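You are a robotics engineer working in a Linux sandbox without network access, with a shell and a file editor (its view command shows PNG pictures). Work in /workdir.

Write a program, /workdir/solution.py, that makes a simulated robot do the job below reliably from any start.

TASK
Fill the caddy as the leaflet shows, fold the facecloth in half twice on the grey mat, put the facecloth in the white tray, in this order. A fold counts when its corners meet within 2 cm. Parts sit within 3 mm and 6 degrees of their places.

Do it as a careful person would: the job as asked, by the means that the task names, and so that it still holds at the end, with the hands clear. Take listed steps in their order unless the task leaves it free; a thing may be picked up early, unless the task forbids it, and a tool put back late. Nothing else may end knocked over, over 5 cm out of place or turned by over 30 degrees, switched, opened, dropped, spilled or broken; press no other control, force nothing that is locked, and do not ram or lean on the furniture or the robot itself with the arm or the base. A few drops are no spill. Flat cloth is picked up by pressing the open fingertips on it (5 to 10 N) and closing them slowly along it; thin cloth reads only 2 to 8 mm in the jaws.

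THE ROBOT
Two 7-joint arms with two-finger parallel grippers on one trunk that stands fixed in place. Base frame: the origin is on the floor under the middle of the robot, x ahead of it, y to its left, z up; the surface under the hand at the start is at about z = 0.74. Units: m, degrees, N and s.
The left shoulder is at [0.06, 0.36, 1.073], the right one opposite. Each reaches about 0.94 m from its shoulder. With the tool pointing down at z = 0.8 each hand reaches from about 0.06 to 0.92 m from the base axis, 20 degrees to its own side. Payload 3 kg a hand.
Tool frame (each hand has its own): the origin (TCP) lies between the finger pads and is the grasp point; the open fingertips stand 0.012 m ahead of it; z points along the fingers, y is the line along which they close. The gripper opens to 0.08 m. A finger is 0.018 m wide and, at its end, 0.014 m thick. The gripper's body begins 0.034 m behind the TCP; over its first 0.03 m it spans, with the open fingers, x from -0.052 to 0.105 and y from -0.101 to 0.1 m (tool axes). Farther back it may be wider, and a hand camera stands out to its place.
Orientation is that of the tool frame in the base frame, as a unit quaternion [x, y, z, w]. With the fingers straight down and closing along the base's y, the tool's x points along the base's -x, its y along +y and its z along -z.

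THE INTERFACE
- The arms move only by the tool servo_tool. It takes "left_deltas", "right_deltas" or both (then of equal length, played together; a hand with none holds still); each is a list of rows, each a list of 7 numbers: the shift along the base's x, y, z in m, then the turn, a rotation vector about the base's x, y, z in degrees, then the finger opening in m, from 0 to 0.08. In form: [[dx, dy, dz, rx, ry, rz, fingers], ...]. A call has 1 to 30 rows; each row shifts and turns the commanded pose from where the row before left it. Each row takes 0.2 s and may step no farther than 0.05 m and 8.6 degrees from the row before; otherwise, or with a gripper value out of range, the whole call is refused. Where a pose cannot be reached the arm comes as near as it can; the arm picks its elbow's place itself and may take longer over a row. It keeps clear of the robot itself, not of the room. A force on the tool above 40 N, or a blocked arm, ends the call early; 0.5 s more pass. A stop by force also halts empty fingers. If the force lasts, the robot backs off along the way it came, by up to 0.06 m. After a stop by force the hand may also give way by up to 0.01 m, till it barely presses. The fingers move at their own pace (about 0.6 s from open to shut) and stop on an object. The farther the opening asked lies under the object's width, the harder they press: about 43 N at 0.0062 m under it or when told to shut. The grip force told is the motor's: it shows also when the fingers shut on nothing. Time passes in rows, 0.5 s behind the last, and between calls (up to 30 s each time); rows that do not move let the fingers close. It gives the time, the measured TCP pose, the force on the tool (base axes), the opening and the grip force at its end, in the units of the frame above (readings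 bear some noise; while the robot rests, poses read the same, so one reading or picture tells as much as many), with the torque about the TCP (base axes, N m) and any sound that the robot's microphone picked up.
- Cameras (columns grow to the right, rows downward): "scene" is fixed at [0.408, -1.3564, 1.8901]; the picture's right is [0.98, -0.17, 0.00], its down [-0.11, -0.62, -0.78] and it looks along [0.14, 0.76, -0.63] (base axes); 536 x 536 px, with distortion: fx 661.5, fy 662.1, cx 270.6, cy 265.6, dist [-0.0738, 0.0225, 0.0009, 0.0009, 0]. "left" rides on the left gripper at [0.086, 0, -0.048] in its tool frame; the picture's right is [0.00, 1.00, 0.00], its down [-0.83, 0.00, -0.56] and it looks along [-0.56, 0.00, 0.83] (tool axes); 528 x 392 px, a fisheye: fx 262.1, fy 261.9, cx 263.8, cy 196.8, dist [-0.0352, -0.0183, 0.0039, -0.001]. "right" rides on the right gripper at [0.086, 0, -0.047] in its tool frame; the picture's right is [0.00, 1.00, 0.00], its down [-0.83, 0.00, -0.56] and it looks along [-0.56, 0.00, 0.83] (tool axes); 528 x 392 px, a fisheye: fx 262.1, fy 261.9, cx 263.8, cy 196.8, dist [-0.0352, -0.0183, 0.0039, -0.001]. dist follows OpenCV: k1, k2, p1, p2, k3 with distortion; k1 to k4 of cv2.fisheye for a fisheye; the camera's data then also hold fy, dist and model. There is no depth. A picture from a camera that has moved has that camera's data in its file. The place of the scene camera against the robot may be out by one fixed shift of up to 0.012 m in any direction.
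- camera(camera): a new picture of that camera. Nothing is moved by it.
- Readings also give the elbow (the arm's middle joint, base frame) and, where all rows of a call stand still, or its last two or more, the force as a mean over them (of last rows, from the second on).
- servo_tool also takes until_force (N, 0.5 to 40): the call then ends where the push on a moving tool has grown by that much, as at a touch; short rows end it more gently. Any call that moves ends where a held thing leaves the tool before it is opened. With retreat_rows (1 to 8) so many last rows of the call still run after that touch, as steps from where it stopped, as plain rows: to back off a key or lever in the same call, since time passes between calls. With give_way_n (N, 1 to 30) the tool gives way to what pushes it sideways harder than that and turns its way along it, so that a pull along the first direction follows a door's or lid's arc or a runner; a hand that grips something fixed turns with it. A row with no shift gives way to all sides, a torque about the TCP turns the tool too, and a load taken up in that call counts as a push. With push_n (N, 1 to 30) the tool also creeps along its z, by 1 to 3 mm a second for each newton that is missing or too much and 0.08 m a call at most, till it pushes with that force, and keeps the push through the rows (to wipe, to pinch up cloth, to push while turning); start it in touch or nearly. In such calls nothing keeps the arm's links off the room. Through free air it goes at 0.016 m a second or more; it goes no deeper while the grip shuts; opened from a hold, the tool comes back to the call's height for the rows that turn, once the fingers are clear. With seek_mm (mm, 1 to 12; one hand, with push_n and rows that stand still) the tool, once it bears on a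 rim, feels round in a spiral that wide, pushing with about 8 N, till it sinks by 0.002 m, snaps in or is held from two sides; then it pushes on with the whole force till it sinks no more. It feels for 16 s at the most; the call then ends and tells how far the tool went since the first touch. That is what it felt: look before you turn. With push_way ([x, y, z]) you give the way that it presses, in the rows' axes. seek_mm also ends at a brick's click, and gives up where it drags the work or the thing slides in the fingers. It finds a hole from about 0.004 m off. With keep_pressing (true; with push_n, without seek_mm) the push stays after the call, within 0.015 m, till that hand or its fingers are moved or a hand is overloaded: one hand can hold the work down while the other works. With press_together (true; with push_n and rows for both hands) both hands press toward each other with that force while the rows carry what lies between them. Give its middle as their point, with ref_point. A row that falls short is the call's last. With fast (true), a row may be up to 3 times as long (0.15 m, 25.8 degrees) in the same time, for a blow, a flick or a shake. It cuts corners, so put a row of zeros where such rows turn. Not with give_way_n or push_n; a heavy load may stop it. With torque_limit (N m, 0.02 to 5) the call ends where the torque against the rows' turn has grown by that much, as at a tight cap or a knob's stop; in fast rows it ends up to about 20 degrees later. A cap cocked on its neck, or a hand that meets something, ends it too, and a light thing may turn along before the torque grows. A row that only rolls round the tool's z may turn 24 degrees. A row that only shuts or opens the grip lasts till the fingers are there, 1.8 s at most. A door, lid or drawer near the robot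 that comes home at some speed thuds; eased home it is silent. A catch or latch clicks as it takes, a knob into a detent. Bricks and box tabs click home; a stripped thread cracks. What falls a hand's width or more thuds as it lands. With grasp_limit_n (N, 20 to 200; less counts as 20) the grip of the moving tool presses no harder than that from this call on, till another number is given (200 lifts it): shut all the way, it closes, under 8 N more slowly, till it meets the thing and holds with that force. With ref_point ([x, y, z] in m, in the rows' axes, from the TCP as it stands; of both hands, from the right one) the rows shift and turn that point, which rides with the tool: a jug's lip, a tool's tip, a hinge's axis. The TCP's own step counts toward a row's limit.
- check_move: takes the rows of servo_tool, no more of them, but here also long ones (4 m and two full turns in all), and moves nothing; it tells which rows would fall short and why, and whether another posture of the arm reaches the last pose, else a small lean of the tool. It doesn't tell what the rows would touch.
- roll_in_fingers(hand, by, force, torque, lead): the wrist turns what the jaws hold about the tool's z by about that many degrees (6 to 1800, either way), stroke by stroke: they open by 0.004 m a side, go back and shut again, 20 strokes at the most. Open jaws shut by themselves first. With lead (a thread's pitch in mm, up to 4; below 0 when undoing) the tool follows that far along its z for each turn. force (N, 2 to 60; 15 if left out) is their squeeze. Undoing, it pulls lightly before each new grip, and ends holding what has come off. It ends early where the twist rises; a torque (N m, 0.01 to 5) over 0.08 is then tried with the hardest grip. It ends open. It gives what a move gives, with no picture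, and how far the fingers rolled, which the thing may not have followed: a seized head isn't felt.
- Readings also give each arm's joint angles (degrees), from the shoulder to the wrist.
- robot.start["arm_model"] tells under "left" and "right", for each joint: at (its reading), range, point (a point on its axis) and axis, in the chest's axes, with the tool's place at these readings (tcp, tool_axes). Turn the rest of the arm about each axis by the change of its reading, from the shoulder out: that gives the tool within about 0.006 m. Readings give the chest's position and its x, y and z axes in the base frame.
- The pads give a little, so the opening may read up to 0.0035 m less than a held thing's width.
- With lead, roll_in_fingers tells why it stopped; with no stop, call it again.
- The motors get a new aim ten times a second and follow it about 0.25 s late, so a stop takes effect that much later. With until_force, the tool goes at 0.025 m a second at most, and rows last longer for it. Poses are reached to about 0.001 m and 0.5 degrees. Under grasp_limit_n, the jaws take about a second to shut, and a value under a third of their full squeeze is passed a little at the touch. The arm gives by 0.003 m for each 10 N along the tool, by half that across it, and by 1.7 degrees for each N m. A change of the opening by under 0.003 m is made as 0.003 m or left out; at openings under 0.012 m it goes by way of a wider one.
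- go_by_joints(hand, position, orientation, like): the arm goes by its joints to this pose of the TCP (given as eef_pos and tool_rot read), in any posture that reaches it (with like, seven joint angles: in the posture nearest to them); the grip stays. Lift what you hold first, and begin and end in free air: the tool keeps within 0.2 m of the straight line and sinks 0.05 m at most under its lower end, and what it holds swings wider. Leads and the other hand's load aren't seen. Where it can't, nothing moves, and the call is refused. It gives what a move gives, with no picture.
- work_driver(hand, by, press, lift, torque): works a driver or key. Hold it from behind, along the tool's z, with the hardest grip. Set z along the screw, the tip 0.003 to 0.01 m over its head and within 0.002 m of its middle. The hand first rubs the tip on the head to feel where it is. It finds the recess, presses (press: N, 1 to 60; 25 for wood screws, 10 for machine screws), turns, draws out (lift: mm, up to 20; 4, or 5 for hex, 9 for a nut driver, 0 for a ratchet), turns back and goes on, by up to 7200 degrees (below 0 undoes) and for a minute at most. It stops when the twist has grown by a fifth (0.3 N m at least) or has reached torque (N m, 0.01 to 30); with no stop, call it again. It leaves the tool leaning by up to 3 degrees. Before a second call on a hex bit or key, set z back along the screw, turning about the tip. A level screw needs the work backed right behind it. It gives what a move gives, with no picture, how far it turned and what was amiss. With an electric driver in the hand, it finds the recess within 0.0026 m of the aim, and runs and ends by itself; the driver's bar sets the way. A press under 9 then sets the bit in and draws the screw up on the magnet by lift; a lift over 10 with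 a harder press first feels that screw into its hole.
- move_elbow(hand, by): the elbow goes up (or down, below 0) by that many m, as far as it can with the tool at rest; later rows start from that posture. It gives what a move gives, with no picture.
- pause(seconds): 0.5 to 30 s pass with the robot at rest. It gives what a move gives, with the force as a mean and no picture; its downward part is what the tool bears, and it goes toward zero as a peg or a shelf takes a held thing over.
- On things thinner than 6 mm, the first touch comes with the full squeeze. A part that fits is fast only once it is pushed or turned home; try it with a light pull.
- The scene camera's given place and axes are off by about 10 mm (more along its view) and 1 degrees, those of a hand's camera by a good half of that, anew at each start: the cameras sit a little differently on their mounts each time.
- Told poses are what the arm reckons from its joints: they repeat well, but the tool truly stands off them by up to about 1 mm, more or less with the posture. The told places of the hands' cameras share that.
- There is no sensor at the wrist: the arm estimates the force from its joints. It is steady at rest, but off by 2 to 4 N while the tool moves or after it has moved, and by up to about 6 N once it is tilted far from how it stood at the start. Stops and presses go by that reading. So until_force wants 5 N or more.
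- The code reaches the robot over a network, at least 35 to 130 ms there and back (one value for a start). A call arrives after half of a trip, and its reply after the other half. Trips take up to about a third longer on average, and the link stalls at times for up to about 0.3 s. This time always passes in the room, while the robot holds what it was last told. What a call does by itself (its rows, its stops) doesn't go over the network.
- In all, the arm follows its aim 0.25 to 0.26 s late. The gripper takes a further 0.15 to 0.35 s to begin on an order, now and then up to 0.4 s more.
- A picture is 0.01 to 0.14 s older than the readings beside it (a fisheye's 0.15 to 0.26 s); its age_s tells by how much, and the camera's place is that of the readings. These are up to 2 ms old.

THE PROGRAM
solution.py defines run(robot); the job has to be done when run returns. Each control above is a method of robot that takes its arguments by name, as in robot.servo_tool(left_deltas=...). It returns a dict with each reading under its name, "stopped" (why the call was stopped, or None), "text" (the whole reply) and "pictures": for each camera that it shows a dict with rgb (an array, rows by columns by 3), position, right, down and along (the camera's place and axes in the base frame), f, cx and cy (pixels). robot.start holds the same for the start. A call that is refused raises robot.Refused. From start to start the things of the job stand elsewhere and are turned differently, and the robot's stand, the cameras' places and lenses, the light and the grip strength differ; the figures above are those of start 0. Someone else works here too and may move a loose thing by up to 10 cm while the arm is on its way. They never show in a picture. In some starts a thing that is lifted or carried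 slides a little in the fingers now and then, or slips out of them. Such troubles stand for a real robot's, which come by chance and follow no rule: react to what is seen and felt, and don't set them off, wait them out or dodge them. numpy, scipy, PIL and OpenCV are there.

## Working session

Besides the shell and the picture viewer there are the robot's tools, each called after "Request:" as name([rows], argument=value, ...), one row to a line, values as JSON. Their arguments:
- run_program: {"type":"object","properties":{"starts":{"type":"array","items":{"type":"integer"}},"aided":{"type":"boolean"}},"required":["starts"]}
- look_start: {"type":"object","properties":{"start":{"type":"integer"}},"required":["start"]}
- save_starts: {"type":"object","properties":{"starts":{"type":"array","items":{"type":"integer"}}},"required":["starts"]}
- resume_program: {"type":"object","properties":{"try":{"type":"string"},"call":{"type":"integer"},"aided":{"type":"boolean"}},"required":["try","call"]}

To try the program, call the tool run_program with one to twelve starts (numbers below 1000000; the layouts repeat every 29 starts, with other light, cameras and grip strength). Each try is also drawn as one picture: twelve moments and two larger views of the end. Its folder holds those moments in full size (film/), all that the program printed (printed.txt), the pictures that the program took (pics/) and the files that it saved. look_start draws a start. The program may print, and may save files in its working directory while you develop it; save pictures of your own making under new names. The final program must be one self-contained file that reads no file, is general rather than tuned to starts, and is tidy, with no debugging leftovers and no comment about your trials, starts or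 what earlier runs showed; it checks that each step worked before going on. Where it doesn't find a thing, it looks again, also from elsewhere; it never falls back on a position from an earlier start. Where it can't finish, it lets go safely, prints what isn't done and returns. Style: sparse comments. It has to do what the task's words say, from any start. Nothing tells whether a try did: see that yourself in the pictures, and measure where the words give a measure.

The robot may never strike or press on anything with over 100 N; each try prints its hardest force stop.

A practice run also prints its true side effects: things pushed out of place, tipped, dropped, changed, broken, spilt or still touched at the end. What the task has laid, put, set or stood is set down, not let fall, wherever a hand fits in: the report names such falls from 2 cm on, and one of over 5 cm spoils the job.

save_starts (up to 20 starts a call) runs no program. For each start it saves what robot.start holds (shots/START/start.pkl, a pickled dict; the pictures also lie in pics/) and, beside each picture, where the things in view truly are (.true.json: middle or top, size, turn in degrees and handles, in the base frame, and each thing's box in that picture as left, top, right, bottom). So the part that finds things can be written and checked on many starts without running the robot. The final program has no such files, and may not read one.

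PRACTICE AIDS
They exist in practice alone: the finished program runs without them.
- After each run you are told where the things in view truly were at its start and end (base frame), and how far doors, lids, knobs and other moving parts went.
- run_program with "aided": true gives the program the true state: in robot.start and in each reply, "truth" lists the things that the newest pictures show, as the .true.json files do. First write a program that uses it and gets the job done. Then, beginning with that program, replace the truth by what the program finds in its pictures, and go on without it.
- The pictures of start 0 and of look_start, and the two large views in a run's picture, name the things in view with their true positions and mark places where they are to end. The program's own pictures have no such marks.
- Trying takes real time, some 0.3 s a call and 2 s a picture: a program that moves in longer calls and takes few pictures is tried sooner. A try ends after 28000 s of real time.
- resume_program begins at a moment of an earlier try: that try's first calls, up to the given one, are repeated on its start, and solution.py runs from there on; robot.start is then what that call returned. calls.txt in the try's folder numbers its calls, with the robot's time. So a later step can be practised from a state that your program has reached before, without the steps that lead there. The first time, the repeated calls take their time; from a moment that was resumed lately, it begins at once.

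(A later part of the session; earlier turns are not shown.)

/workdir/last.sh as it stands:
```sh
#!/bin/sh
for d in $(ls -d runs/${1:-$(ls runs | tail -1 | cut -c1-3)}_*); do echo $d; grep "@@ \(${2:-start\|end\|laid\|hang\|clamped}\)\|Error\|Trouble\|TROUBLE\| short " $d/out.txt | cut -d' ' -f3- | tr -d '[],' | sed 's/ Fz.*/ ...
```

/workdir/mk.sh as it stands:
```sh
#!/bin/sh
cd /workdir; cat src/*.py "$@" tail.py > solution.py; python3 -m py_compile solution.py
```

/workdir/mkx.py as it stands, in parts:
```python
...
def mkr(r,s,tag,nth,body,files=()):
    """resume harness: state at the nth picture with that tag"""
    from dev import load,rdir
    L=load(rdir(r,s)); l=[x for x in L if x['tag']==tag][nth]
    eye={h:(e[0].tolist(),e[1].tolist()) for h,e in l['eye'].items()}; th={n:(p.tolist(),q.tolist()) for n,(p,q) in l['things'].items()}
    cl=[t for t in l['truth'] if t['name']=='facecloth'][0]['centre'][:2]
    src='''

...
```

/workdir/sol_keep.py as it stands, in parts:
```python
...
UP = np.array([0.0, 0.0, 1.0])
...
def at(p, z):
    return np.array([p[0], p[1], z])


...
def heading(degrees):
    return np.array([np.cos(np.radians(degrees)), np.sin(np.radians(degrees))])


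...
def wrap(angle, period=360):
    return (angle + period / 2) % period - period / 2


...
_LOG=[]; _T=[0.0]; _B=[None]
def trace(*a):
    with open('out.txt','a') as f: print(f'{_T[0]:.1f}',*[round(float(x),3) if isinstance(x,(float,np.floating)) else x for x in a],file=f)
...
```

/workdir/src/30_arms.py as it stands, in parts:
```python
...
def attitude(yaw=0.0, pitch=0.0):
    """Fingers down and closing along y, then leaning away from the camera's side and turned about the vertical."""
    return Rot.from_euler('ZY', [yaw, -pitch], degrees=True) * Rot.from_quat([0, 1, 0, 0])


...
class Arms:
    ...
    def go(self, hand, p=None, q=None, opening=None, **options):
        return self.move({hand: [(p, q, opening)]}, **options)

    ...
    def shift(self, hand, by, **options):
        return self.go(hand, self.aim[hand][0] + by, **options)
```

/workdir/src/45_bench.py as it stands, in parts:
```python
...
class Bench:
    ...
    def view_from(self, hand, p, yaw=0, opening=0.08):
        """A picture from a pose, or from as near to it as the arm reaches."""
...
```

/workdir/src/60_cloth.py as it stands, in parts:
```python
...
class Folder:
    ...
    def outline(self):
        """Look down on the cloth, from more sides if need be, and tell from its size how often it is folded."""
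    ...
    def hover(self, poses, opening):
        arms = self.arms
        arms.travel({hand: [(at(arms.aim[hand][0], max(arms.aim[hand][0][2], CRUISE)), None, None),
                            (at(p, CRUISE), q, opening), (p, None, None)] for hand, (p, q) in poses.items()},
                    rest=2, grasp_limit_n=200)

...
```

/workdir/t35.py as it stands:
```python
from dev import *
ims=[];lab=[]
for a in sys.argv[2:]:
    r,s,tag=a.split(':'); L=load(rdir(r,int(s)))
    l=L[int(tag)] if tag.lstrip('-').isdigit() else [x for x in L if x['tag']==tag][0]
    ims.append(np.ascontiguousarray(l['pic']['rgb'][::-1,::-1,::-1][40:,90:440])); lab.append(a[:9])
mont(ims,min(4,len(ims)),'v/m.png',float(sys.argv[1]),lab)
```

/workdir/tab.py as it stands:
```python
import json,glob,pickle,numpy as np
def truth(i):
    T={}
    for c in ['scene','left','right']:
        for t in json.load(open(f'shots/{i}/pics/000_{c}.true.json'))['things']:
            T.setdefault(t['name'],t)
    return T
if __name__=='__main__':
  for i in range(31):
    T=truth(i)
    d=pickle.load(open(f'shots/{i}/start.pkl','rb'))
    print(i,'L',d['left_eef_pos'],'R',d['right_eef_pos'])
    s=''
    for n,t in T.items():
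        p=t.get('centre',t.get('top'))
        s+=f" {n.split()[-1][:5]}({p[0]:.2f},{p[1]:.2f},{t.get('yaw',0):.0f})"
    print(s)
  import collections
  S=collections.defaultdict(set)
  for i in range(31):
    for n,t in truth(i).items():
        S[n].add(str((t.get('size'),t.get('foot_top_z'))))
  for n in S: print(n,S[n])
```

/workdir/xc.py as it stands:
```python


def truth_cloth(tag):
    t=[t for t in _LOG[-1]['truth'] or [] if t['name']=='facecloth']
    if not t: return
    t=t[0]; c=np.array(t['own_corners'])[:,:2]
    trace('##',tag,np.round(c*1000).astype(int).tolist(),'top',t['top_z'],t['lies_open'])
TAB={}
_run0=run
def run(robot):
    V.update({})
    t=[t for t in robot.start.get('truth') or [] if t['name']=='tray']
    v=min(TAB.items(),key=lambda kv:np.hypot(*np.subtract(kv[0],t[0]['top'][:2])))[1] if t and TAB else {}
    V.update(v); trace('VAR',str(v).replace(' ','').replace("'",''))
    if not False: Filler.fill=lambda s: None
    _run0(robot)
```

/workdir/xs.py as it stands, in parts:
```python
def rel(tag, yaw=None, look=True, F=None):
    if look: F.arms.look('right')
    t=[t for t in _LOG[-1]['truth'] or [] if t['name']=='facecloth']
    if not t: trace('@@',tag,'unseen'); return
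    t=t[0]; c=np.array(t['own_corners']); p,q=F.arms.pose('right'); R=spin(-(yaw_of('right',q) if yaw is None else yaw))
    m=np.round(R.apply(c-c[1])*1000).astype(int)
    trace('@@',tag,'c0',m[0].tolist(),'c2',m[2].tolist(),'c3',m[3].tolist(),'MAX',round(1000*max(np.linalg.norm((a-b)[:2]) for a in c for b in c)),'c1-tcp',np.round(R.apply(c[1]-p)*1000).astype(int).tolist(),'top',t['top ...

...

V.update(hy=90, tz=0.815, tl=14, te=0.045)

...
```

Request:
run_program(starts=[119,121,123,125,129,132,135,140,141,143,144], aided=true)

```text
start 119: the program ran to its end; ended at 169 s after 74 calls; force stops 0; side effects: none; picture: runs/075_start119/film.png
truly, at the start (base frame, m): manicure caddy middle [0.776, 0.211, 0.752], turned -96.0 degrees; hand mist bottle middle [0.568, 0.383, 0.783], turned 156.0 degrees; cotton pad jar middle [0.571, 0.227, 0.765], turned 38.0 degrees; buffer block middle [0.747, 0.382, 0.782], turned 96.0 degrees; hand balm tub middle [0.645, 0.261, 0.766], turned 168.0 degrees; finger bowl middle [0.561, 0.314, 0.757], turned -100.0 degrees; cuticle oil dropper middle [0.657, 0.135, 0.775], turned 173.0 degrees; scrubbing brush middle [0.562, 0.109, 0.752], turned -53.0 degrees; wooden jar lid middle [0.581, -0.396, 0.753], turned -5.0 degrees; facecloth middle [0.739, -0.105, 0.743], its own corners [[0.591, 0.05, 0.743], [0.594, -0.252, 0.743], [0.878, -0.254, 0.743], [0.874, 0.047, 0.744]], 100% lying open; grey mat top [0.695, -0.11, 0.74], turned -90.0 degrees; tray top [0.822, -0.437, 0.744], turned -79.0 degrees; white tray middle [0.822, -0.437, 0.755], turned -79.0 degrees
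truly, at the end (base frame, m): manicure caddy middle [0.776, 0.211, 0.752], turned -96.0 degrees; hand mist bottle middle [0.568, 0.383, 0.783], turned 156.0 degrees; cotton pad jar middle [0.571, 0.227, 0.765], turned 38.0 degrees; buffer block middle [0.747, 0.382, 0.782], turned 96.0 degrees; hand balm tub middle [0.645, 0.261, 0.766], turned 168.0 degrees; finger bowl middle [0.561, 0.314, 0.757], turned -100.0 degrees; cuticle oil dropper middle [0.657, 0.135, 0.775], turned 173.0 degrees; scrubbing brush middle [0.562, 0.109, 0.752], turned -53.0 degrees; wooden jar lid middle [0.581, -0.396, 0.753], turned -5.0 degrees; facecloth middle [0.818, -0.432, 0.758], its own corners [[0.737, -0.403, 0.772], [0.74, -0.375, 0.749], [0.729, -0.389, 0.751], [0.73, -0.384, 0.759]], 26% lying open; grey mat top [0.695, -0.11, 0.74], turned -90.0 degrees; tray top [0.822, -0.437, 0.744], turned -79.0 degrees; white tray middle [0.822, -0.437, 0.755], turned -79.0 degrees
               ^^^^^^^^^^^^^
AttributeError: 'NoneType' object has no attribute 'corners'

start 121: the program ran to its end; ended at 297 s after 117 calls; force stops 0; side effects: none; picture: runs/075_start121/film.png
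truly, at the start (base frame, m): manicure caddy middle [0.818, 0.366, 0.752], turned -85.0 degrees; hand mist bottle middle [0.643, 0.298, 0.783], turned 116.0 degrees; cotton pad jar middle [0.635, 0.431, 0.765], turned -77.0 degrees; buffer block middle [0.594, 0.527, 0.782], turned -106.0 degrees; hand balm tub middle [0.557, 0.369, 0.766], turned -144.0 degrees; finger bowl middle [0.58, 0.612, 0.757], turned 117.0 degrees; cuticle oil dropper middle [0.561, 0.285, 0.775], turned 55.0 degrees; scrubbing brush middle [0.808, 0.573, 0.752], turned -81.0 degrees; wooden jar lid middle [0.584, -0.189, 0.753], turned -175.0 degrees; facecloth middle [0.741, 0.045, 0.743], its own corners [[0.599, 0.205, 0.743], [0.59, -0.096, 0.743], [0.873, -0.11, 0.743], [0.882, 0.191, 0.744]], 100% lying open; grey mat top [0.695, 0.04, 0.74], turned -90.0 degrees; tray top [0.77, -0.32, 0.744], turned -68.0 degrees; white tray middle [0.77, -0.32, 0.755], turned -68.0 degrees
truly, at the end (base frame, m): manicure caddy middle [0.818, 0.366, 0.752], turned -85.0 degrees; hand mist bottle middle [0.645, 0.311, 0.783], turned 118.0 degrees; cotton pad jar middle [0.635, 0.431, 0.765], turned -77.0 degrees; buffer block middle [0.594, 0.527, 0.782], turned -106.0 degrees; hand balm tub middle [0.557, 0.369, 0.766], turned -144.0 degrees; finger bowl middle [0.58, 0.612, 0.757], turned 117.0 degrees; cuticle oil dropper middle [0.561, 0.285, 0.775], turned 55.0 degrees; scrubbing brush middle [0.808, 0.573, 0.752], turned -81.0 degrees; wooden jar lid middle [0.584, -0.189, 0.753], turned -175.0 degrees; facecloth middle [0.608, -0.017, 0.753], its own corners [[0.672, -0.08, 0.765], [0.658, -0.093, 0.744], [0.674, -0.095, 0.746], [0.669, -0.094, 0.758]], 28% lying open; grey mat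 top [0.695, 0.04, 0.74], turned -90.0 degrees; white tray middle [0.77, -0.32, 0.755], turned -68.0 degrees; manicure leaflet middle [1.028, 0.144, 0.873], turned -87.0 degrees
('the facecloth could not be taken')
<run_path>.Trouble: the facecloth could not be taken

start 123: the program ran to its end; ended at 196 s after 84 calls; force stops 0; side effects: none; picture: runs/075_start123/film.png
truly, at the start (base frame, m): manicure caddy middle [0.803, 0.163, 0.752], turned 81.0 degrees; hand mist bottle middle [0.731, 0.386, 0.783], turned -117.0 degrees; cotton pad jar middle [0.666, 0.211, 0.765], turned 91.0 degrees; buffer block middle [0.659, 0.341, 0.782], turned -15.0 degrees; hand balm tub middle [0.634, 0.101, 0.766], turned 119.0 degrees; finger bowl middle [0.569, 0.308, 0.757], turned 112.0 degrees; cuticle oil dropper middle [0.639, 0.275, 0.775], turned -141.0 degrees; scrubbing brush middle [0.569, 0.164, 0.752], turned -78.0 degrees; wooden jar lid middle [0.664, -0.465, 0.753], turned 122.0 degrees; facecloth middle [0.719, -0.202, 0.743], its own corners [[0.572, -0.046, 0.743], [0.573, -0.347, 0.743], [0.856, -0.352, 0.743], [0.856, -0.051, 0.744]], 100% lying open; grey mat top [0.695, -0.16, 0.74], turned -90.0 degrees; tray top [0.84, -0.488, 0.744], turned -106.0 degrees
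truly, at the end (base frame, m): manicure caddy middle [0.803, 0.163, 0.752], turned 81.0 degrees; hand mist bottle middle [0.731, 0.386, 0.783], turned -117.0 degrees; cotton pad jar middle [0.666, 0.211, 0.765], turned 91.0 degrees; buffer block middle [0.659, 0.341, 0.782], turned -15.0 degrees; hand balm tub middle [0.633, 0.089, 0.758], turned 180.0 degrees; finger bowl middle [0.569, 0.308, 0.757], turned 112.0 degrees; cuticle oil dropper middle [0.639, 0.275, 0.775], turned -141.0 degrees; scrubbing brush middle [0.569, 0.164, 0.752], turned -78.0 degrees; wooden jar lid middle [0.664, -0.465, 0.753], turned 122.0 degrees; facecloth middle [0.843, -0.484, 0.757], its own corners [[0.78, -0.418, 0.76], [0.828, -0.387, 0.751], [0.803, -0.393, 0.747], [0.795, -0.4, 0.751]], 29% lying open; grey mat top [0.695, -0.16, 0.74], turned -90.0 degrees; tray top [0.84, -0.488, 0.744], turned -106.0 degrees; white tray middle [0.84, -0.488, 0.755], turned -106.0 degrees
               ^^^^^^^^^^^^^
AttributeError: 'NoneType' object has no attribute 'corners'

start 125: the program ran to its end; ended at 277 s after 114 calls; force stops 0; side effects: none; picture: runs/075_start125/film.png
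truly, at the start (base frame, m): manicure caddy middle [0.823, 0.326, 0.752], turned 90.0 degrees; hand mist bottle middle [0.581, 0.398, 0.783], turned 177.0 degrees; cotton pad jar middle [0.674, 0.418, 0.765], turned -111.0 degrees; buffer block middle [0.714, 0.274, 0.782], turned 125.0 degrees; hand balm tub middle [0.787, 0.144, 0.766], turned -58.0 degrees; finger bowl middle [0.676, 0.145, 0.757], turned 105.0 degrees; cuticle oil dropper middle [0.591, 0.186, 0.775], turned -161.0 degrees; scrubbing brush middle [0.592, 0.309, 0.752], turned 111.0 degrees; wooden jar lid middle [0.555, -0.436, 0.753], turned -141.0 degrees; facecloth middle [0.734, -0.079, 0.743], its own corners [[0.598, 0.086, 0.743], [0.578, -0.214, 0.743], [0.861, -0.238, 0.743], [0.88, 0.062, 0.744]], 100% lying open; grey mat top [0.695, -0.06, 0.74], turned -90.0 degrees; tray top [0.739, -0.363, 0.744], turned -74.0 degrees; white tray middle [0.739, -0.363, 0.755], turned -74.0 degrees
truly, at the end (base frame, m): manicure caddy middle [0.823, 0.326, 0.752], turned 90.0 degrees; hand mist bottle middle [0.581, 0.398, 0.783], turned 177.0 degrees; cotton pad jar middle [0.674, 0.418, 0.765], turned -111.0 degrees; buffer block middle [0.714, 0.274, 0.782], turned 125.0 degrees; hand balm tub middle [0.787, 0.144, 0.766], turned -58.0 degrees; finger bowl middle [0.676, 0.145, 0.757], turned 105.0 degrees; cuticle oil dropper middle [0.591, 0.186, 0.775], turned -161.0 degrees; scrubbing brush middle [0.592, 0.309, 0.752], turned 111.0 degrees; wooden jar lid middle [0.555, -0.436, 0.753], turned -141.0 degrees; facecloth middle [0.603, -0.12, 0.753], its own corners [[0.665, -0.187, 0.768], [0.663, -0.184, 0.743], [0.675, -0.188, 0.748], [0.669, -0.2, 0.754]], 27% lying open; grey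 mat top [0.695, -0.06, 0.74], turned -90.0 degrees; tray top [0.739, -0.363, 0.744], turned -74.0 degrees; white tray middle [0.739, -0.363, 0.755], turned -74.0 degrees
('the facecloth could not be taken')
<run_path>.Trouble: the facecloth could not be taken

start 129: the program ran to its end; ended at 282 s after 126 calls; force stops 0; side effects: none; picture: runs/075_start129/film.png
truly, at the start (base frame, m): manicure caddy middle [0.823, 0.269, 0.752], turned -90.0 degrees; hand mist bottle middle [0.559, 0.397, 0.783], turned 90.0 degrees; cotton pad jar middle [0.659, 0.272, 0.765], turned 93.0 degrees; buffer block middle [0.598, 0.265, 0.782], turned -128.0 degrees; hand balm tub middle [0.663, 0.484, 0.766], turned -68.0 degrees; finger bowl middle [0.628, 0.37, 0.757], turned 26.0 degrees; cuticle oil dropper middle [0.721, 0.142, 0.775], turned 175.0 degrees; scrubbing brush middle [0.595, 0.159, 0.752], turned -133.0 degrees; wooden jar lid middle [0.546, -0.328, 0.753], turned 177.0 degrees; facecloth middle [0.715, -0.109, 0.744], its own corners [[0.559, 0.037, 0.743], [0.584, -0.257, 0.766], [0.859, -0.252, 0.743], [0.842, 0.048, 0.744]], 100% lying open; grey mat top [0.695, -0.06, 0.74], turned -90.0 degrees; tray top [0.712, -0.355, 0.744], turned -100.0 degrees; white tray middle [0.712, -0.355, 0.755], turned -100.0 degrees
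truly, at the end (base frame, m): manicure caddy middle [0.823, 0.269, 0.752], turned -90.0 degrees; hand mist bottle middle [0.559, 0.397, 0.783], turned 90.0 degrees; cotton pad jar middle [0.659, 0.272, 0.765], turned 93.0 degrees; buffer block middle [0.598, 0.265, 0.782], turned -128.0 degrees; hand balm tub middle [0.663, 0.484, 0.766], turned -68.0 degrees; finger bowl middle [0.628, 0.37, 0.757], turned 26.0 degrees; cuticle oil dropper middle [0.721, 0.142, 0.775], turned 175.0 degrees; scrubbing brush middle [0.595, 0.159, 0.752], turned -133.0 degrees; wooden jar lid middle [0.546, -0.328, 0.753], turned 177.0 degrees; facecloth middle [0.607, -0.12, 0.754], its own corners [[0.676, -0.177, 0.767], [0.683, -0.182, 0.745], [0.656, -0.2, 0.748], [0.676, -0.189, 0.753]], 27% lying open; grey mat top [0.695, -0.06, 0.74], turned -90.0 degrees; tray top [0.712, -0.355, 0.744], turned -100.0 degrees; white tray middle [0.712, -0.355, 0.755], turned -100.0 degrees; manicure leaflet middle [1.051, 0.046, 0.873], turned -88.0 degrees
('the facecloth could not be taken')
<run_path>.Trouble: the facecloth could not be taken

start 132: the program ran to its end; ended at 177 s after 76 calls; force stops 0; side effects: none; picture: runs/075_start132/film.png
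truly, at the start (base frame, m): manicure caddy middle [0.752, 0.221, 0.752], turned 92.0 degrees; hand mist bottle middle [0.841, 0.385, 0.783], turned 78.0 degrees; cotton pad jar middle [0.812, 0.491, 0.765], turned -120.0 degrees; buffer block middle [0.749, 0.4, 0.782], turned 4.0 degrees; hand balm tub middle [0.564, 0.354, 0.766], turned 49.0 degrees; finger bowl middle [0.578, 0.503, 0.757], turned -29.0 degrees; cuticle oil dropper middle [0.62, 0.294, 0.775], turned -128.0 degrees; scrubbing brush middle [0.598, 0.151, 0.752], turned 126.0 degrees; wooden jar lid middle [0.593, -0.416, 0.753], turned -78.0 degrees; facecloth middle [0.707, -0.082, 0.743], its own corners [[0.543, 0.056, 0.743], [0.579, -0.243, 0.743], [0.861, -0.215, 0.743], [0.826, 0.083, 0.744]], 100% lying open; grey mat top [0.695, -0.06, 0.74], turned -90.0 degrees; tray top [0.788, -0.383, 0.744], turned -72.0 degrees; white tray middle [0.788, -0.383, 0.755], turned -72.0 degrees
truly, at the end (base frame, m): manicure caddy middle [0.752, 0.221, 0.752], turned 92.0 degrees; hand mist bottle middle [0.841, 0.385, 0.783], turned 78.0 degrees; cotton pad jar middle [0.812, 0.491, 0.765], turned -120.0 degrees; buffer block middle [0.749, 0.4, 0.782], turned 4.0 degrees; hand balm tub middle [0.564, 0.354, 0.766], turned 49.0 degrees; finger bowl middle [0.578, 0.503, 0.757], turned -29.0 degrees; cuticle oil dropper middle [0.62, 0.294, 0.775], turned -128.0 degrees; scrubbing brush middle [0.598, 0.151, 0.752], turned 126.0 degrees; wooden jar lid middle [0.593, -0.416, 0.753], turned -78.0 degrees; facecloth middle [0.782, -0.38, 0.757], its own corners [[0.701, -0.373, 0.771], [0.699, -0.33, 0.749], [0.682, -0.345, 0.747], [0.687, -0.353, 0.756]], 29% lying open; grey mat top [0.695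, -0.06, 0.74], turned -90.0 degrees; tray top [0.788, -0.383, 0.744], turned -72.0 degrees; white tray middle [0.788, -0.383, 0.755], turned -72.0 degrees
               ^^^^^^^^^^^^^
AttributeError: 'NoneType' object has no attribute 'corners'

start 135: the program ran to its end; ended at 284 s after 122 calls; force stops 3, the hardest at 42 N; side effects: none; picture: runs/075_start135/film.png
truly, at the start (base frame, m): manicure caddy middle [0.801, 0.151, 0.752], turned -94.0 degrees; hand mist bottle middle [0.829, 0.358, 0.783], turned 142.0 degrees; cotton pad jar middle [0.59, 0.208, 0.765], turned -98.0 degrees; buffer block middle [0.675, 0.191, 0.782], turned -67.0 degrees; hand balm tub middle [0.643, 0.285, 0.766], turned -86.0 degrees; finger bowl middle [0.515, 0.296, 0.757], turned 120.0 degrees; cuticle oil dropper middle [0.714, 0.328, 0.775], turned 121.0 degrees; scrubbing brush middle [0.621, 0.051, 0.752], turned -73.0 degrees; wooden jar lid middle [0.615, -0.397, 0.753], turned 50.0 degrees; facecloth middle [0.713, -0.152, 0.743], its own corners [[0.592, 0.024, 0.743], [0.547, -0.273, 0.743], [0.826, -0.321, 0.743], [0.87, -0.023, 0.744]], 100% lying open; grey mat top [0.695, -0.16, 0.74], turned -90.0 degrees; tray top [0.792, -0.474, 0.744], turned -102.0 degrees
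truly, at the end (base frame, m): manicure caddy middle [0.801, 0.151, 0.752], turned -94.0 degrees; hand mist bottle middle [0.829, 0.358, 0.783], turned 142.0 degrees; cotton pad jar middle [0.59, 0.208, 0.765], turned -98.0 degrees; buffer block middle [0.675, 0.191, 0.782], turned -67.0 degrees; hand balm tub middle [0.643, 0.285, 0.766], turned -86.0 degrees; finger bowl middle [0.515, 0.296, 0.757], turned 120.0 degrees; cuticle oil dropper middle [0.714, 0.328, 0.775], turned 121.0 degrees; scrubbing brush middle [0.627, 0.063, 0.752], turned -71.0 degrees; wooden jar lid middle [0.615, -0.397, 0.753], turned 50.0 degrees; facecloth middle [0.61, -0.217, 0.756], its own corners [[0.666, -0.289, 0.766], [0.664, -0.287, 0.744], [0.674, -0.291, 0.749], [0.664, -0.301, 0.756]], 28% lying open; grey mat top [0.695, -0.16, 0.74], turned -90.0 degrees; white tray middle [0.792, -0.474, 0.755], turned -102.0 degrees
('the facecloth could not be taken')
<run_path>.Trouble: the facecloth could not be taken

start 140: the program ran to its end; ended at 167 s after 74 calls; force stops 0; side effects: none; picture: runs/075_start140/film.png
truly, at the start (base frame, m): manicure caddy middle [0.789, 0.262, 0.752], turned -85.0 degrees; hand mist bottle middle [0.596, 0.359, 0.783], turned -112.0 degrees; cotton pad jar middle [0.663, 0.27, 0.765], turned -13.0 degrees; buffer block middle [0.675, 0.187, 0.782], turned -11.0 degrees; hand balm tub middle [0.564, 0.215, 0.766], turned -46.0 degrees; finger bowl middle [0.746, 0.45, 0.757], turned -36.0 degrees; cuticle oil dropper middle [0.542, 0.35, 0.775], turned -130.0 degrees; scrubbing brush middle [0.635, 0.107, 0.752], turned 130.0 degrees; wooden jar lid middle [0.54, -0.427, 0.753], turned -79.0 degrees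; facecloth middle [0.716, -0.131, 0.743], its own corners [[0.558, 0.013, 0.743], [0.581, -0.287, 0.743], [0.864, -0.271, 0.743], [0.841, 0.029, 0.744]], 100% lying open; grey mat top [0.695, -0.11, 0.74], turned -90.0 degrees; tray top [0.709, -0.396, 0.744], turned -90.0 degrees; white tray middle [0.709, -0.396, 0.755], turned -90.0 degrees
truly, at the end (base frame, m): manicure caddy middle [0.789, 0.262, 0.752], turned -85.0 degrees; hand mist bottle middle [0.596, 0.359, 0.783], turned -112.0 degrees; cotton pad jar middle [0.663, 0.27, 0.765], turned -13.0 degrees; buffer block middle [0.675, 0.187, 0.782], turned -11.0 degrees; hand balm tub middle [0.564, 0.215, 0.766], turned -46.0 degrees; finger bowl middle [0.746, 0.45, 0.757], turned -36.0 degrees; cuticle oil dropper middle [0.542, 0.35, 0.775], turned -130.0 degrees; scrubbing brush middle [0.635, 0.107, 0.752], turned 130.0 degrees; wooden jar lid middle [0.54, -0.427, 0.753], turned -79.0 degrees; facecloth middle [0.712, -0.397, 0.758], its own corners [[0.639, -0.343, 0.769], [0.652, -0.33, 0.747], [0.639, -0.329, 0.751], [0.64, -0.323, 0.759]], 26% lying open; grey mat top [0.695, -0.11, 0.74], turned -90.0 degrees; tray top [0.709, -0.396, 0.744], turned -90.0 degrees; white tray middle [0.709, -0.396, 0.755], turned -90.0 degrees
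               ^^^^^^^^^^^^^
AttributeError: 'NoneType' object has no attribute 'corners'

start 141: the program ran to its end; ended at 172 s after 74 calls; force stops 0; side effects: none; picture: runs/075_start141/film.png
truly, at the start (base frame, m): manicure caddy middle [0.776, 0.332, 0.752], turned -97.0 degrees; hand mist bottle middle [0.64, 0.391, 0.783], turned 154.0 degrees; cotton pad jar middle [0.832, 0.083, 0.765], turned 73.0 degrees; buffer block middle [0.632, 0.154, 0.782], turned 178.0 degrees; hand balm tub middle [0.56, 0.09, 0.766], turned -67.0 degrees; finger bowl middle [0.567, 0.406, 0.757], turned 118.0 degrees; cuticle oil dropper middle [0.582, 0.29, 0.775], turned 141.0 degrees; scrubbing brush middle [0.586, 0.219, 0.752], turned -179.0 degrees; wooden jar lid middle [0.539, -0.348, 0.753], turned -177.0 degrees; facecloth middle [0.675, -0.118, 0.743], its own corners [[0.522, 0.032, 0.743], [0.535, -0.269, 0.743], [0.819, -0.262, 0.743], [0.805, 0.038, 0.744]], 100% lying open; grey mat top [0.695, -0.11, 0.74], turned -90.0 degrees; tray top [0.731, -0.43, 0.744], turned -77.0 degrees; white tray middle [0.731, -0.43, 0.755], turned -77.0 degrees
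truly, at the end (base frame, m): manicure caddy middle [0.776, 0.332, 0.752], turned -97.0 degrees; hand mist bottle middle [0.64, 0.391, 0.783], turned 154.0 degrees; cotton pad jar middle [0.832, 0.083, 0.765], turned 73.0 degrees; buffer block middle [0.634, 0.205, 0.752], turned 177.0 degrees; hand balm tub middle [0.56, 0.09, 0.766], turned -67.0 degrees; finger bowl middle [0.567, 0.406, 0.757], turned 118.0 degrees; cuticle oil dropper middle [0.582, 0.29, 0.775], turned 141.0 degrees; scrubbing brush middle [0.586, 0.219, 0.752], turned -179.0 degrees; wooden jar lid middle [0.539, -0.348, 0.753], turned -177.0 degrees; facecloth middle [0.733, -0.425, 0.758], its own corners [[0.653, -0.387, 0.767], [0.661, -0.359, 0.749], [0.651, -0.374, 0.752], [0.65, -0.371, 0.758]], 26% lying open; grey mat top [0.695, -0.11, 0.74], turned -90.0 degrees; tray top [0.731, -0.43, 0.744], turned -77.0 degrees; white tray middle [0.731, -0.43, 0.755], turned -77.0 degrees
               ^^^^^^^^^^^^^
AttributeError: 'NoneType' object has no attribute 'corners'

start 143: the program ran to its end; ended at 242 s after 101 calls; force stops 0; side effects: none; picture: runs/075_start143/film.png
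truly, at the start (base frame, m): manicure caddy middle [0.8, 0.335, 0.752], turned 77.0 degrees; hand mist bottle middle [0.633, 0.629, 0.783], turned 39.0 degrees; cotton pad jar middle [0.61, 0.367, 0.765], turned -2.0 degrees; buffer block middle [0.525, 0.371, 0.782], turned -5.0 degrees; hand balm tub middle [0.646, 0.292, 0.766], turned -33.0 degrees; finger bowl middle [0.565, 0.448, 0.757], turned -94.0 degrees; cuticle oil dropper middle [0.561, 0.595, 0.775], turned 171.0 degrees; scrubbing brush middle [0.563, 0.251, 0.752], turned 105.0 degrees; wooden jar lid middle [0.563, -0.192, 0.753], turned -153.0 degrees; facecloth middle [0.696, 0.039, 0.743], its own corners [[0.542, 0.189, 0.743], [0.556, -0.112, 0.743], [0.84, -0.106, 0.743], [0.826, 0.195, 0.744]], 100% lying open; grey mat top [0.695, 0.04, 0.74], turned -90.0 degrees; tray top [0.816, -0.249, 0.744], turned -89.0 degrees
truly, at the end (base frame, m): manicure caddy middle [0.8, 0.335, 0.752], turned 77.0 degrees; hand mist bottle middle [0.633, 0.629, 0.783], turned 39.0 degrees; cotton pad jar middle [0.61, 0.367, 0.765], turned -2.0 degrees; buffer block middle [0.525, 0.371, 0.782], turned -5.0 degrees; hand balm tub middle [0.657, 0.307, 0.766], turned -33.0 degrees; finger bowl middle [0.565, 0.448, 0.757], turned -94.0 degrees; cuticle oil dropper middle [0.561, 0.595, 0.775], turned 171.0 degrees; scrubbing brush middle [0.563, 0.251, 0.752], turned 105.0 degrees; wooden jar lid middle [0.563, -0.192, 0.753], turned -153.0 degrees; facecloth middle [0.821, -0.24, 0.758], its own corners [[0.754, -0.192, 0.768], [0.76, -0.164, 0.748], [0.755, -0.158, 0.754], [0.753, -0.173, 0.758]], 29% lying open; grey mat top [0.695, 0.04, 0.74], turned -90.0 degrees; tray top [0.816, -0.249, 0.744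], turned -89.0 degrees; white tray middle [0.816, -0.249, 0.755], turned -89.0 degrees; manicure leaflet middle [1.031, 0.063, 0.873], turned -90.0 degrees
               ^^^^^^^^^^^^^
AttributeError: 'NoneType' object has no attribute 'corners'

start 144: the program ran to its end; ended at 274 s after 124 calls; force stops 0; side effects: none; picture: runs/075_start144/film.png
truly, at the start (base frame, m): manicure caddy middle [0.809, 0.347, 0.752], turned -97.0 degrees; hand mist bottle middle [0.559, 0.354, 0.783], turned 108.0 degrees; cotton pad jar middle [0.652, 0.463, 0.765], turned -60.0 degrees; buffer block middle [0.605, 0.222, 0.782], turned 59.0 degrees; hand balm tub middle [0.725, 0.147, 0.766], turned 138.0 degrees; finger bowl middle [0.68, 0.302, 0.757], turned -3.0 degrees; cuticle oil dropper middle [0.569, 0.27, 0.775], turned 73.0 degrees; scrubbing brush middle [0.646, 0.144, 0.752], turned -155.0 degrees; wooden jar lid middle [0.554, -0.277, 0.753], turned -53.0 degrees; facecloth middle [0.714, -0.057, 0.743], its own corners [[0.565, 0.097, 0.743], [0.57, -0.204, 0.743], [0.853, -0.206, 0.743], [0.849, 0.095, 0.744]], 100% lying open; grey mat top [0.695, -0.06, 0.74], turned -90.0 degrees; tray top [0.788, -0.41, 0.744], turned -65.0 degrees
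truly, at the end (base frame, m): manicure caddy middle [0.809, 0.347, 0.752], turned -97.0 degrees; hand mist bottle middle [0.559, 0.354, 0.783], turned 108.0 degrees; cotton pad jar middle [0.652, 0.463, 0.765], turned -60.0 degrees; buffer block middle [0.605, 0.222, 0.782], turned 59.0 degrees; hand balm tub middle [0.725, 0.147, 0.766], turned 138.0 degrees; finger bowl middle [0.68, 0.302, 0.757], turned -3.0 degrees; cuticle oil dropper middle [0.569, 0.27, 0.775], turned 73.0 degrees; scrubbing brush middle [0.645, 0.148, 0.752], turned -159.0 degrees; wooden jar lid middle [0.554, -0.277, 0.753], turned -53.0 degrees; facecloth middle [0.604, -0.122, 0.753], its own corners [[0.668, -0.187, 0.767], [0.663, -0.187, 0.743], [0.674, -0.19, 0.748], [0.67, -0.202, 0.754]], 27% lying open; grey mat top [0.695, -0.06, 0.74], turned -90.0 degrees; tray top [0.788, -0.41, 0.744], turned -65.0 degrees; white tray middle [0.788, -0.41, 0.755], turned -65.0 degrees; manicure leaflet middle [1.038, 0.08, 0.873], turned -91.0 degrees
('the facecloth could not be taken')
<run_path>.Trouble: the facecloth could not be taken
```

```bash
cd /workdir; python3 sc.py 75 | cut -c1-260
```

```text
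075:119 {} op6.2,6.5 |1 L1,-4 R9,-3 op7.8 |2 c0(3,0) c2(10,-2) c3(3,-14) MAX 14 top 78 op11.1 w12 !!AttributeError: 'NoneType' object has no attribute 'corners'
075:121 {} op4.3,4.3 |1 L0,-3 R17,-2 op9.0 |2 c0(14,13) c2(16,-2) c3(11,-1) MAX 19 top 776 !!147.7 TROUBLE the facecloth has moved |2 c0(14,13) c2(16,-2) c3(11,-1) MAX 19 top 776 !!164.2 TROUBLE the facecloth has moved |2 c0(14,13) c2(16,-2) c3(11,-1) MAX 19 t
075:123 {} op6.8,6.5 |1 L3,-3 R14,-3 op0.0 !!124.3 TROUBLE the end of the facecloth was missed |1 L0,-4 R14,-3 op8.0 |2 c0(11,14) c2(13,-3) c3(11,0) MAX 18 top 777 op16.0 w12 !!AttributeError: 'NoneType' object has no attribute 'corners'
075:125 {} op4.3,6.1 |1 L2,-4 R12,-4 op7.5 |2 c0(2,-3) c2(12,-4) c3(6,-16) MAX 17 top 78 !!132.5 TROUBLE the facecloth has moved |2 c0(2,-3) c2(12,-4) c3(6,-16) MAX 17 top 78 !!148.6 TROUBLE the facecloth has moved |2 c0(2,-3) c2(12,-4) c3(6,-16) MAX 17 top 78
075:129 {} op4.0,5.3 |1 L3,-18 R-28,-17 op5.9 |2 c0(-7,5) c2(-27,-18) c3(-7,-7) MAX 32 top 785 !!163.2 TROUBLE the facecloth has moved |2 c0(-7,5) c2(-27,-18) c3(-7,-7) MAX 32 top 785 !!180.2 TROUBLE the facecloth has moved |2 c0(-7,5) c2(-27,-18) c3(-7,-7) MA
075:132 {} op6.9,6.1 |1 L4,-5 R16,-5 op6.7 |2 c0(10,23) c2(16,-4) c3(13,2) MAX 28 top 781 op10.6 w12 !!AttributeError: 'NoneType' object has no attribute 'corners'
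075:135 {} op6.0,4.6 |1 L1,-4 R10,-3 op0.0 !!118.8 TROUBLE the end of the facecloth was missed |1 L1,-4 R10,-3 op0.0 !!133.6 TROUBLE the end of the facecloth was missed |1 L1,-4 R10,-3 op7.3 |2 c0(2,-2) c2(10,-4) c3(0,-14) MAX 14 top 789 !!167.7 TROUBLE the fa
075:140 {} op4.2,4.5 |1 L1,-3 R12,-2 op6.0 |2 c0(7,4) c2(12,-2) c3(6,-14) MAX 18 top 79 op12.9 w12 !!AttributeError: 'NoneType' object has no attribute 'corners'
075:141 {} op5.8,4.6 |1 L0,-3 R12,-3 op6.7 |2 c0(10,10) c2(12,-3) c3(8,-8) MAX 18 top 791 op12.2 w12 !!AttributeError: 'NoneType' object has no attribute 'corners'
075:143 {} op4.4,6.6 |1 L1,-6 R6,-5 op0.0 !!123.7 TROUBLE the end of the facecloth was missed |1 L-2,-10 R6,-5 op4.6 |2 c0(9,38) c2(6,-5) c3(3,4) MAX 43 top 787 !!175.3 TROUBLE the facecloth has moved |2 c0(9,38) c2(6,-5) c3(3,4) MAX 43 top 787 !!191.8 TROUBLE
075:144 {} op4.3,7.0 |1 L-1,-4 R10,-3 op7.0 |2 c0(5,0) c2(11,-3) c3(7,-15) MAX 17 top 779 !!191.1 TROUBLE the facecloth has moved |2 c0(5,0) c2(11,-3) c3(7,-15) MAX 17 top 779 !!207.6 TROUBLE the facecloth has moved |2 c0(5,0) c2(11,-3) c3(7,-15) MAX 17 top 77
```

```bash
cd /workdir; for s in 119 121 140 143 129; do grep -h "outline 1\|## 1" runs/075_start$s/out.txt | head -2 | cut -d' ' -f2- | tr -d ','; done; grep -h "near" runs/075_start1{19,21,25,44,40}/out.txt | cut -d' ' -f2- | tr -d ',' | uniq | cut -c1-80 | head -24; python3 t35.py 0.8 75:119:-4 75:119:-3 75:119:-2 75:119:-1 75:141:-4 75:141:-3 75:141:-2 75:141:-1
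```

```text
outline 1 [[526.8 48.6] [527.6 -259.5] [670.4 -252.1] [667.9 52.6]] [142.1 306.4] 0.939
## 1 [[664 54] [661 -247] [670 -250] [665 50]] top 0.76 0.53
outline 1 [[526.9 199.6] [529.8 -110.2] [672.9 -99.2] [667.4 204.1]] [142.  306.5] 1.534
## 1 [[664 204] [656 -98] [673 -100] [664 201]] top 0.761 0.54
outline 1 [[527.4 49.6] [529.4 -259.5] [671.7 -251.0] [668.4 53.5]] [141.8 306.8] 1.132
## 1 [[664 53] [660 -248] [672 -250] [665 50]] top 0.76 0.53
outline 1 [[526.5 197.8] [525.3 -107.8] [668.3 -103.5] [666.6 200.9]] [141.6 305. ] 0.504
## 1 [[663 204] [661 -97] [667 -102] [664 198]] top 0.76 0.54
outline 1 [[527.4 97.0] [537.8 -215.8] [677.8 -187.6] [663.7 108.8]] [139.6 304.8] 4.163
## 1 [[664 112] [680 -189] [652 -206] [667 94]] top 0.775 0.54
near 4 [[-2.3 -0.6] [-2.2 0.7] [-0.1 -0.6] [-1.2 2.0]]
near 2 [[0.0 0.0] [0.0 0.0] [-1.3 -8.2] [1.5 -2.7]]
near 3 [[-12.8 -5.2] [0.0 0.0] [-4.8 -3.1] [-7.0 -0.4]]
near 4 [[0.3 -0.8] [-1.8 0.1] [-1.1 -1.1] [-1.0 0.2]]
near 2 [[0.0 0.0] [0.0 0.0] [-4.0 -2.1] [1.3 -2.4]]
near 4 [[-15.5 -4.1] [-22.8 -3.2] [-5.5 -5.4] [-2.4 3.5]]
near 4 [[-16.1 -3.7] [-23.8 -2.4] [-6.9 -5.9] [-2.1 2.7]]
near 4 [[-15.9 -3.9] [-22.6 -1.9] [-5.4 -4.9] [-2.0 3.3]]
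near 4 [[-16.4 -4.3] [-22.6 -3.1] [-5.7 -4.9] [-2.4 3.1]]
near 4 [[-15.3 -3.9] [-22.0 -2.3] [-5.2 -4.6] [-2.3 3.4]]
near 4 [[-16.2 -4.0] [-23.2 -2.3] [-5.8 -4.8] [-2.4 3.3]]
near 4 [[-15.9 -4.2] [-22.5 -2.9] [-4.9 -5.1] [-2.0 3.2]]
near 4 [[-15.1 -3.6] [-22.3 -2.0] [-5.9 -4.9] [-1.9 3.0]]
near 4 [[-15.8 -4.1] [-23.2 -2.7] [-5.6 -5.2] [-2.2 2.9]]
near 4 [[-16.0 -4.5] [-22.5 -2.3] [-5.2 -5.2] [-2.1 3.6]]
near 4 [[-0.5 -0.9] [-1.4 -0.9] [1.3 -2.7] [0.5 0.0]]
near 2 [[0.0 0.0] [0.0 0.0] [-1.6 -4.4] [0.5 -2.7]]
near 3 [[0.0 0.0] [-28.5 -23.6] [-6.0 -4.6] [-8.0 0.6]]
near 3 [[0.0 0.0] [-28.6 -22.8] [-6.1 -3.9] [-8.2 1.3]]
near 3 [[0.0 0.0] [-28.4 -22.4] [-6.1 -3.7] [-7.7 0.9]]
near 3 [[0.0 0.0] [-27.5 -22.2] [-5.6 -3.3] [-7.4 1.2]]
near 3 [[0.0 0.0] [-27.4 -22.7] [-6.0 -3.3] [-8.0 0.8]]
near 3 [[0.0 0.0] [-28.7 -23.4] [-5.7 -3.7] [-7.6 1.0]]
near 3 [[0.0 0.0] [-27.8 -22.7] [-5.0 -3.1] [-7.0 1.0]]
```

View /workdir/v/m.png

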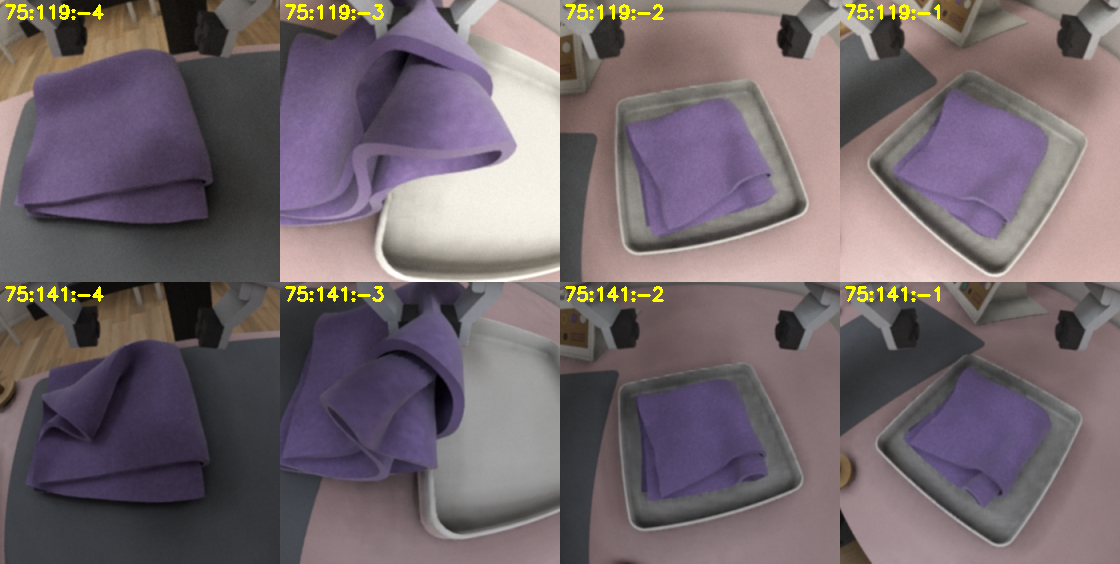

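```bash
cd /workdir; cat > r1.py <<'E'
import sys
from mkx import mkr
r,s=map(int,sys.argv[1].split(':'))
mkr(r,s,'outline',int(sys.argv[3]) if len(sys.argv)>3 else 2,'\nTRIALS=%s\nbody=trials\n'%sys.argv[2],['xs.py'])
E
sed -i 's/V.update(hy=90, tz=0.815, tl=14, te=0.045)/V.update(hy=90, tz=0.815)/' xs.py
grep "pic.*outline" runs/075_start119/out.txt; python3 r1.py 75:119 "[dict(prof=[(-0.12,0.815,-12),(-0.06,0.815,-12),(0.0,0.815,-12),(0.03,0.78,-12),(0.04,0.77,-12)])]"
```

```text
57.3   pic 11 call 26 outline 
102.7   pic 14 call 44 outline 
124.8   pic 16 call 56 outline 
resume at 56
```

Request:
resume_program(try="075_start119", call=56, aided=true)

```text
start 119: the program ran to its end; ended at 169 s after 23 calls; force stops 0; side effects: none; picture: runs/076_start119/film.png
truly, at the start (base frame, m): manicure caddy middle [0.776, 0.211, 0.752], turned -96.0 degrees; hand mist bottle middle [0.568, 0.383, 0.783], turned 156.0 degrees; cotton pad jar middle [0.571, 0.227, 0.765], turned 38.0 degrees; buffer block middle [0.747, 0.382, 0.782], turned 96.0 degrees; hand balm tub middle [0.645, 0.261, 0.766], turned 168.0 degrees; finger bowl middle [0.561, 0.314, 0.757], turned -100.0 degrees; cuticle oil dropper middle [0.657, 0.135, 0.775], turned 173.0 degrees; scrubbing brush middle [0.562, 0.109, 0.752], turned -53.0 degrees; wooden jar lid middle [0.581, -0.396, 0.753], turned -5.0 degrees; facecloth middle [0.739, -0.105, 0.743], its own corners [[0.591, 0.05, 0.743], [0.594, -0.252, 0.743], [0.878, -0.254, 0.743], [0.874, 0.047, 0.744]], 100% lying open; grey mat top [0.695, -0.11, 0.74], turned -90.0 degrees; tray top [0.822, -0.437, 0.744], turned -79.0 degrees; white tray middle [0.822, -0.437, 0.755], turned -79.0 degrees
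truly, at the end (base frame, m): manicure caddy middle [0.776, 0.211, 0.752], turned -96.0 degrees; hand mist bottle middle [0.568, 0.383, 0.783], turned 156.0 degrees; cotton pad jar middle [0.571, 0.227, 0.765], turned 38.0 degrees; buffer block middle [0.747, 0.382, 0.782], turned 96.0 degrees; hand balm tub middle [0.645, 0.261, 0.766], turned 168.0 degrees; finger bowl middle [0.561, 0.314, 0.757], turned -100.0 degrees; cuticle oil dropper middle [0.657, 0.135, 0.775], turned 173.0 degrees; scrubbing brush middle [0.562, 0.109, 0.752], turned -53.0 degrees; wooden jar lid middle [0.581, -0.396, 0.753], turned -5.0 degrees; facecloth middle [0.824, -0.432, 0.758], its own corners [[0.741, -0.397, 0.771], [0.748, -0.373, 0.749], [0.738, -0.39, 0.751], [0.738, -0.381, 0.758]], 26% lying open; grey mat top [0.695, -0.11, 0.74], turned -90.0 degrees; tray top [0.822, -0.437, 0.744], turned -79.0 degrees; white tray middle [0.822, -0.437, 0.755], turned -79.0 degrees
```

```bash
cd /workdir; ./last.sh; python3 t35.py 0.8 75:119:14 76:119:1 76:119:2 76:119:3 76:119:4 76:119:5 76:119:6 76:119:7
```

```text
runs/076_start119
start c0 3 0 21 c2 10 -2 5 c3 3 -14 12 MAX 14 c1-tcp 73 -62 -186 top 0.78 0.27 op 0.08
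clamped c0 4 3 24 c2 10 -2 5 c3 3 -13 12 MAX 16 c1-tcp 57 -98 -21 top 0.789 0.24 op 0.011
hang c0 4 1 21 c2 10 0 5 c3 6 -12 11 MAX 13 c1-tcp 68 -59 -71 top 0.831 0.19 op 0.011
laid c0 10 14 39 c2 12 14 15 c3 9 6 17 MAX 18 c1-tcp 67 -86 -70 top 0.832 0.2 op 0.011
laid c0 11 17 18 c2 12 17 2 c3 11 5 8 MAX 21 c1-tcp 65 -77 -65 top 0.832 0.19 op 0.011
laid c0 10 20 22 c2 12 16 2 c3 11 6 9 MAX 22 c1-tcp 65 -96 -31 top 0.797 0.22 op 0.011
laid c0 10 24 23 c2 13 16 2 c3 11 6 9 MAX 25 c1-tcp 63 -101 -24 top 0.791 0.21 op 0.011
end c0 11 22 22 c2 13 15 2 c3 11 6 9 MAX 25 c1-tcp 50 -74 -181 top 0.783 0.26 op 0.08
```

View /workdir/v/m.png

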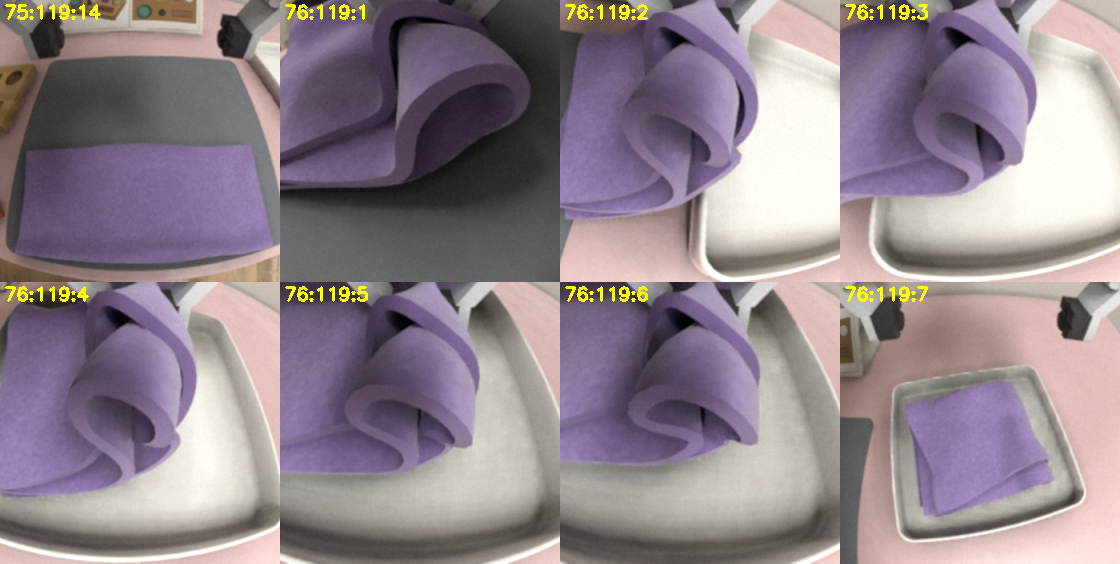

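```bash
cd /workdir; cat >> xs.py <<'E'


def stroke(F, yaw, floor, back, side, z, by, opening=0.0, hy=0):
    """yaw: frame in which the open corner is at +x,-y"""
    arms = F.arms
    t=[t for t in _LOG[-1]['truth'] if t['name']=='facecloth'][0]; c0=np.array(t['own_corners'][0])[:2]
    a, l = heading(yaw), heading(yaw + 90)
    p = c0 + back * l - side * a
    F.hover({'right': (at(p, floor + 0.07), attitude(wrap(yaw + hy, 180)))}, opening)
    arms.go('right', at(p, floor + 0.012 + z), step=0.006, rest=2)
    f = arms.state['right_contact_force']
    arms.shift('right', at(by[0] * a + by[1] * l, 0), step=0.003, rest=1)
    trace('@@ laid F', f, arms.state['right_contact_force'])
    arms.shift('right', 0.05 * UP, step=0.012)
    F.bench.view_from("right", at(F.centre - (0.01, 0), 0.93), 0); rel('end', yaw, False, F)

def strokes(F):
    patch = F.outline(); rel('start', patch.yaw, False, F)
    for v in TRIALS: stroke(F, patch.yaw, 0.74, **v)
E
cat > r2.py <<'E'
import sys
from mkx import mkr
r,s=map(int,sys.argv[1].split(':'))
mkr(r,s,'outline',int(sys.argv[4]) if len(sys.argv)>4 else 2,'\nTRIALS=%s\nbody=%s\n'%(sys.argv[3],sys.argv[2]),['xs.py'])
E
python3 r2.py 75:132 strokes "[dict(back=0.025,side=0.025,z=0.018,by=(0,-0.01)),dict(back=0.025,side=0.025,z=0.014,by=(0,-0.01)),dict(back=0.025,side=0.025,z=0.016,by=(-0.01,0)),dict(back=0.025,side=0.04,z=0.016,by=(0,0.015)),dict(back=0.025,side=0.04,z=0.016,by=(0,-0.02))]"
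```

```text
resume at 46
```

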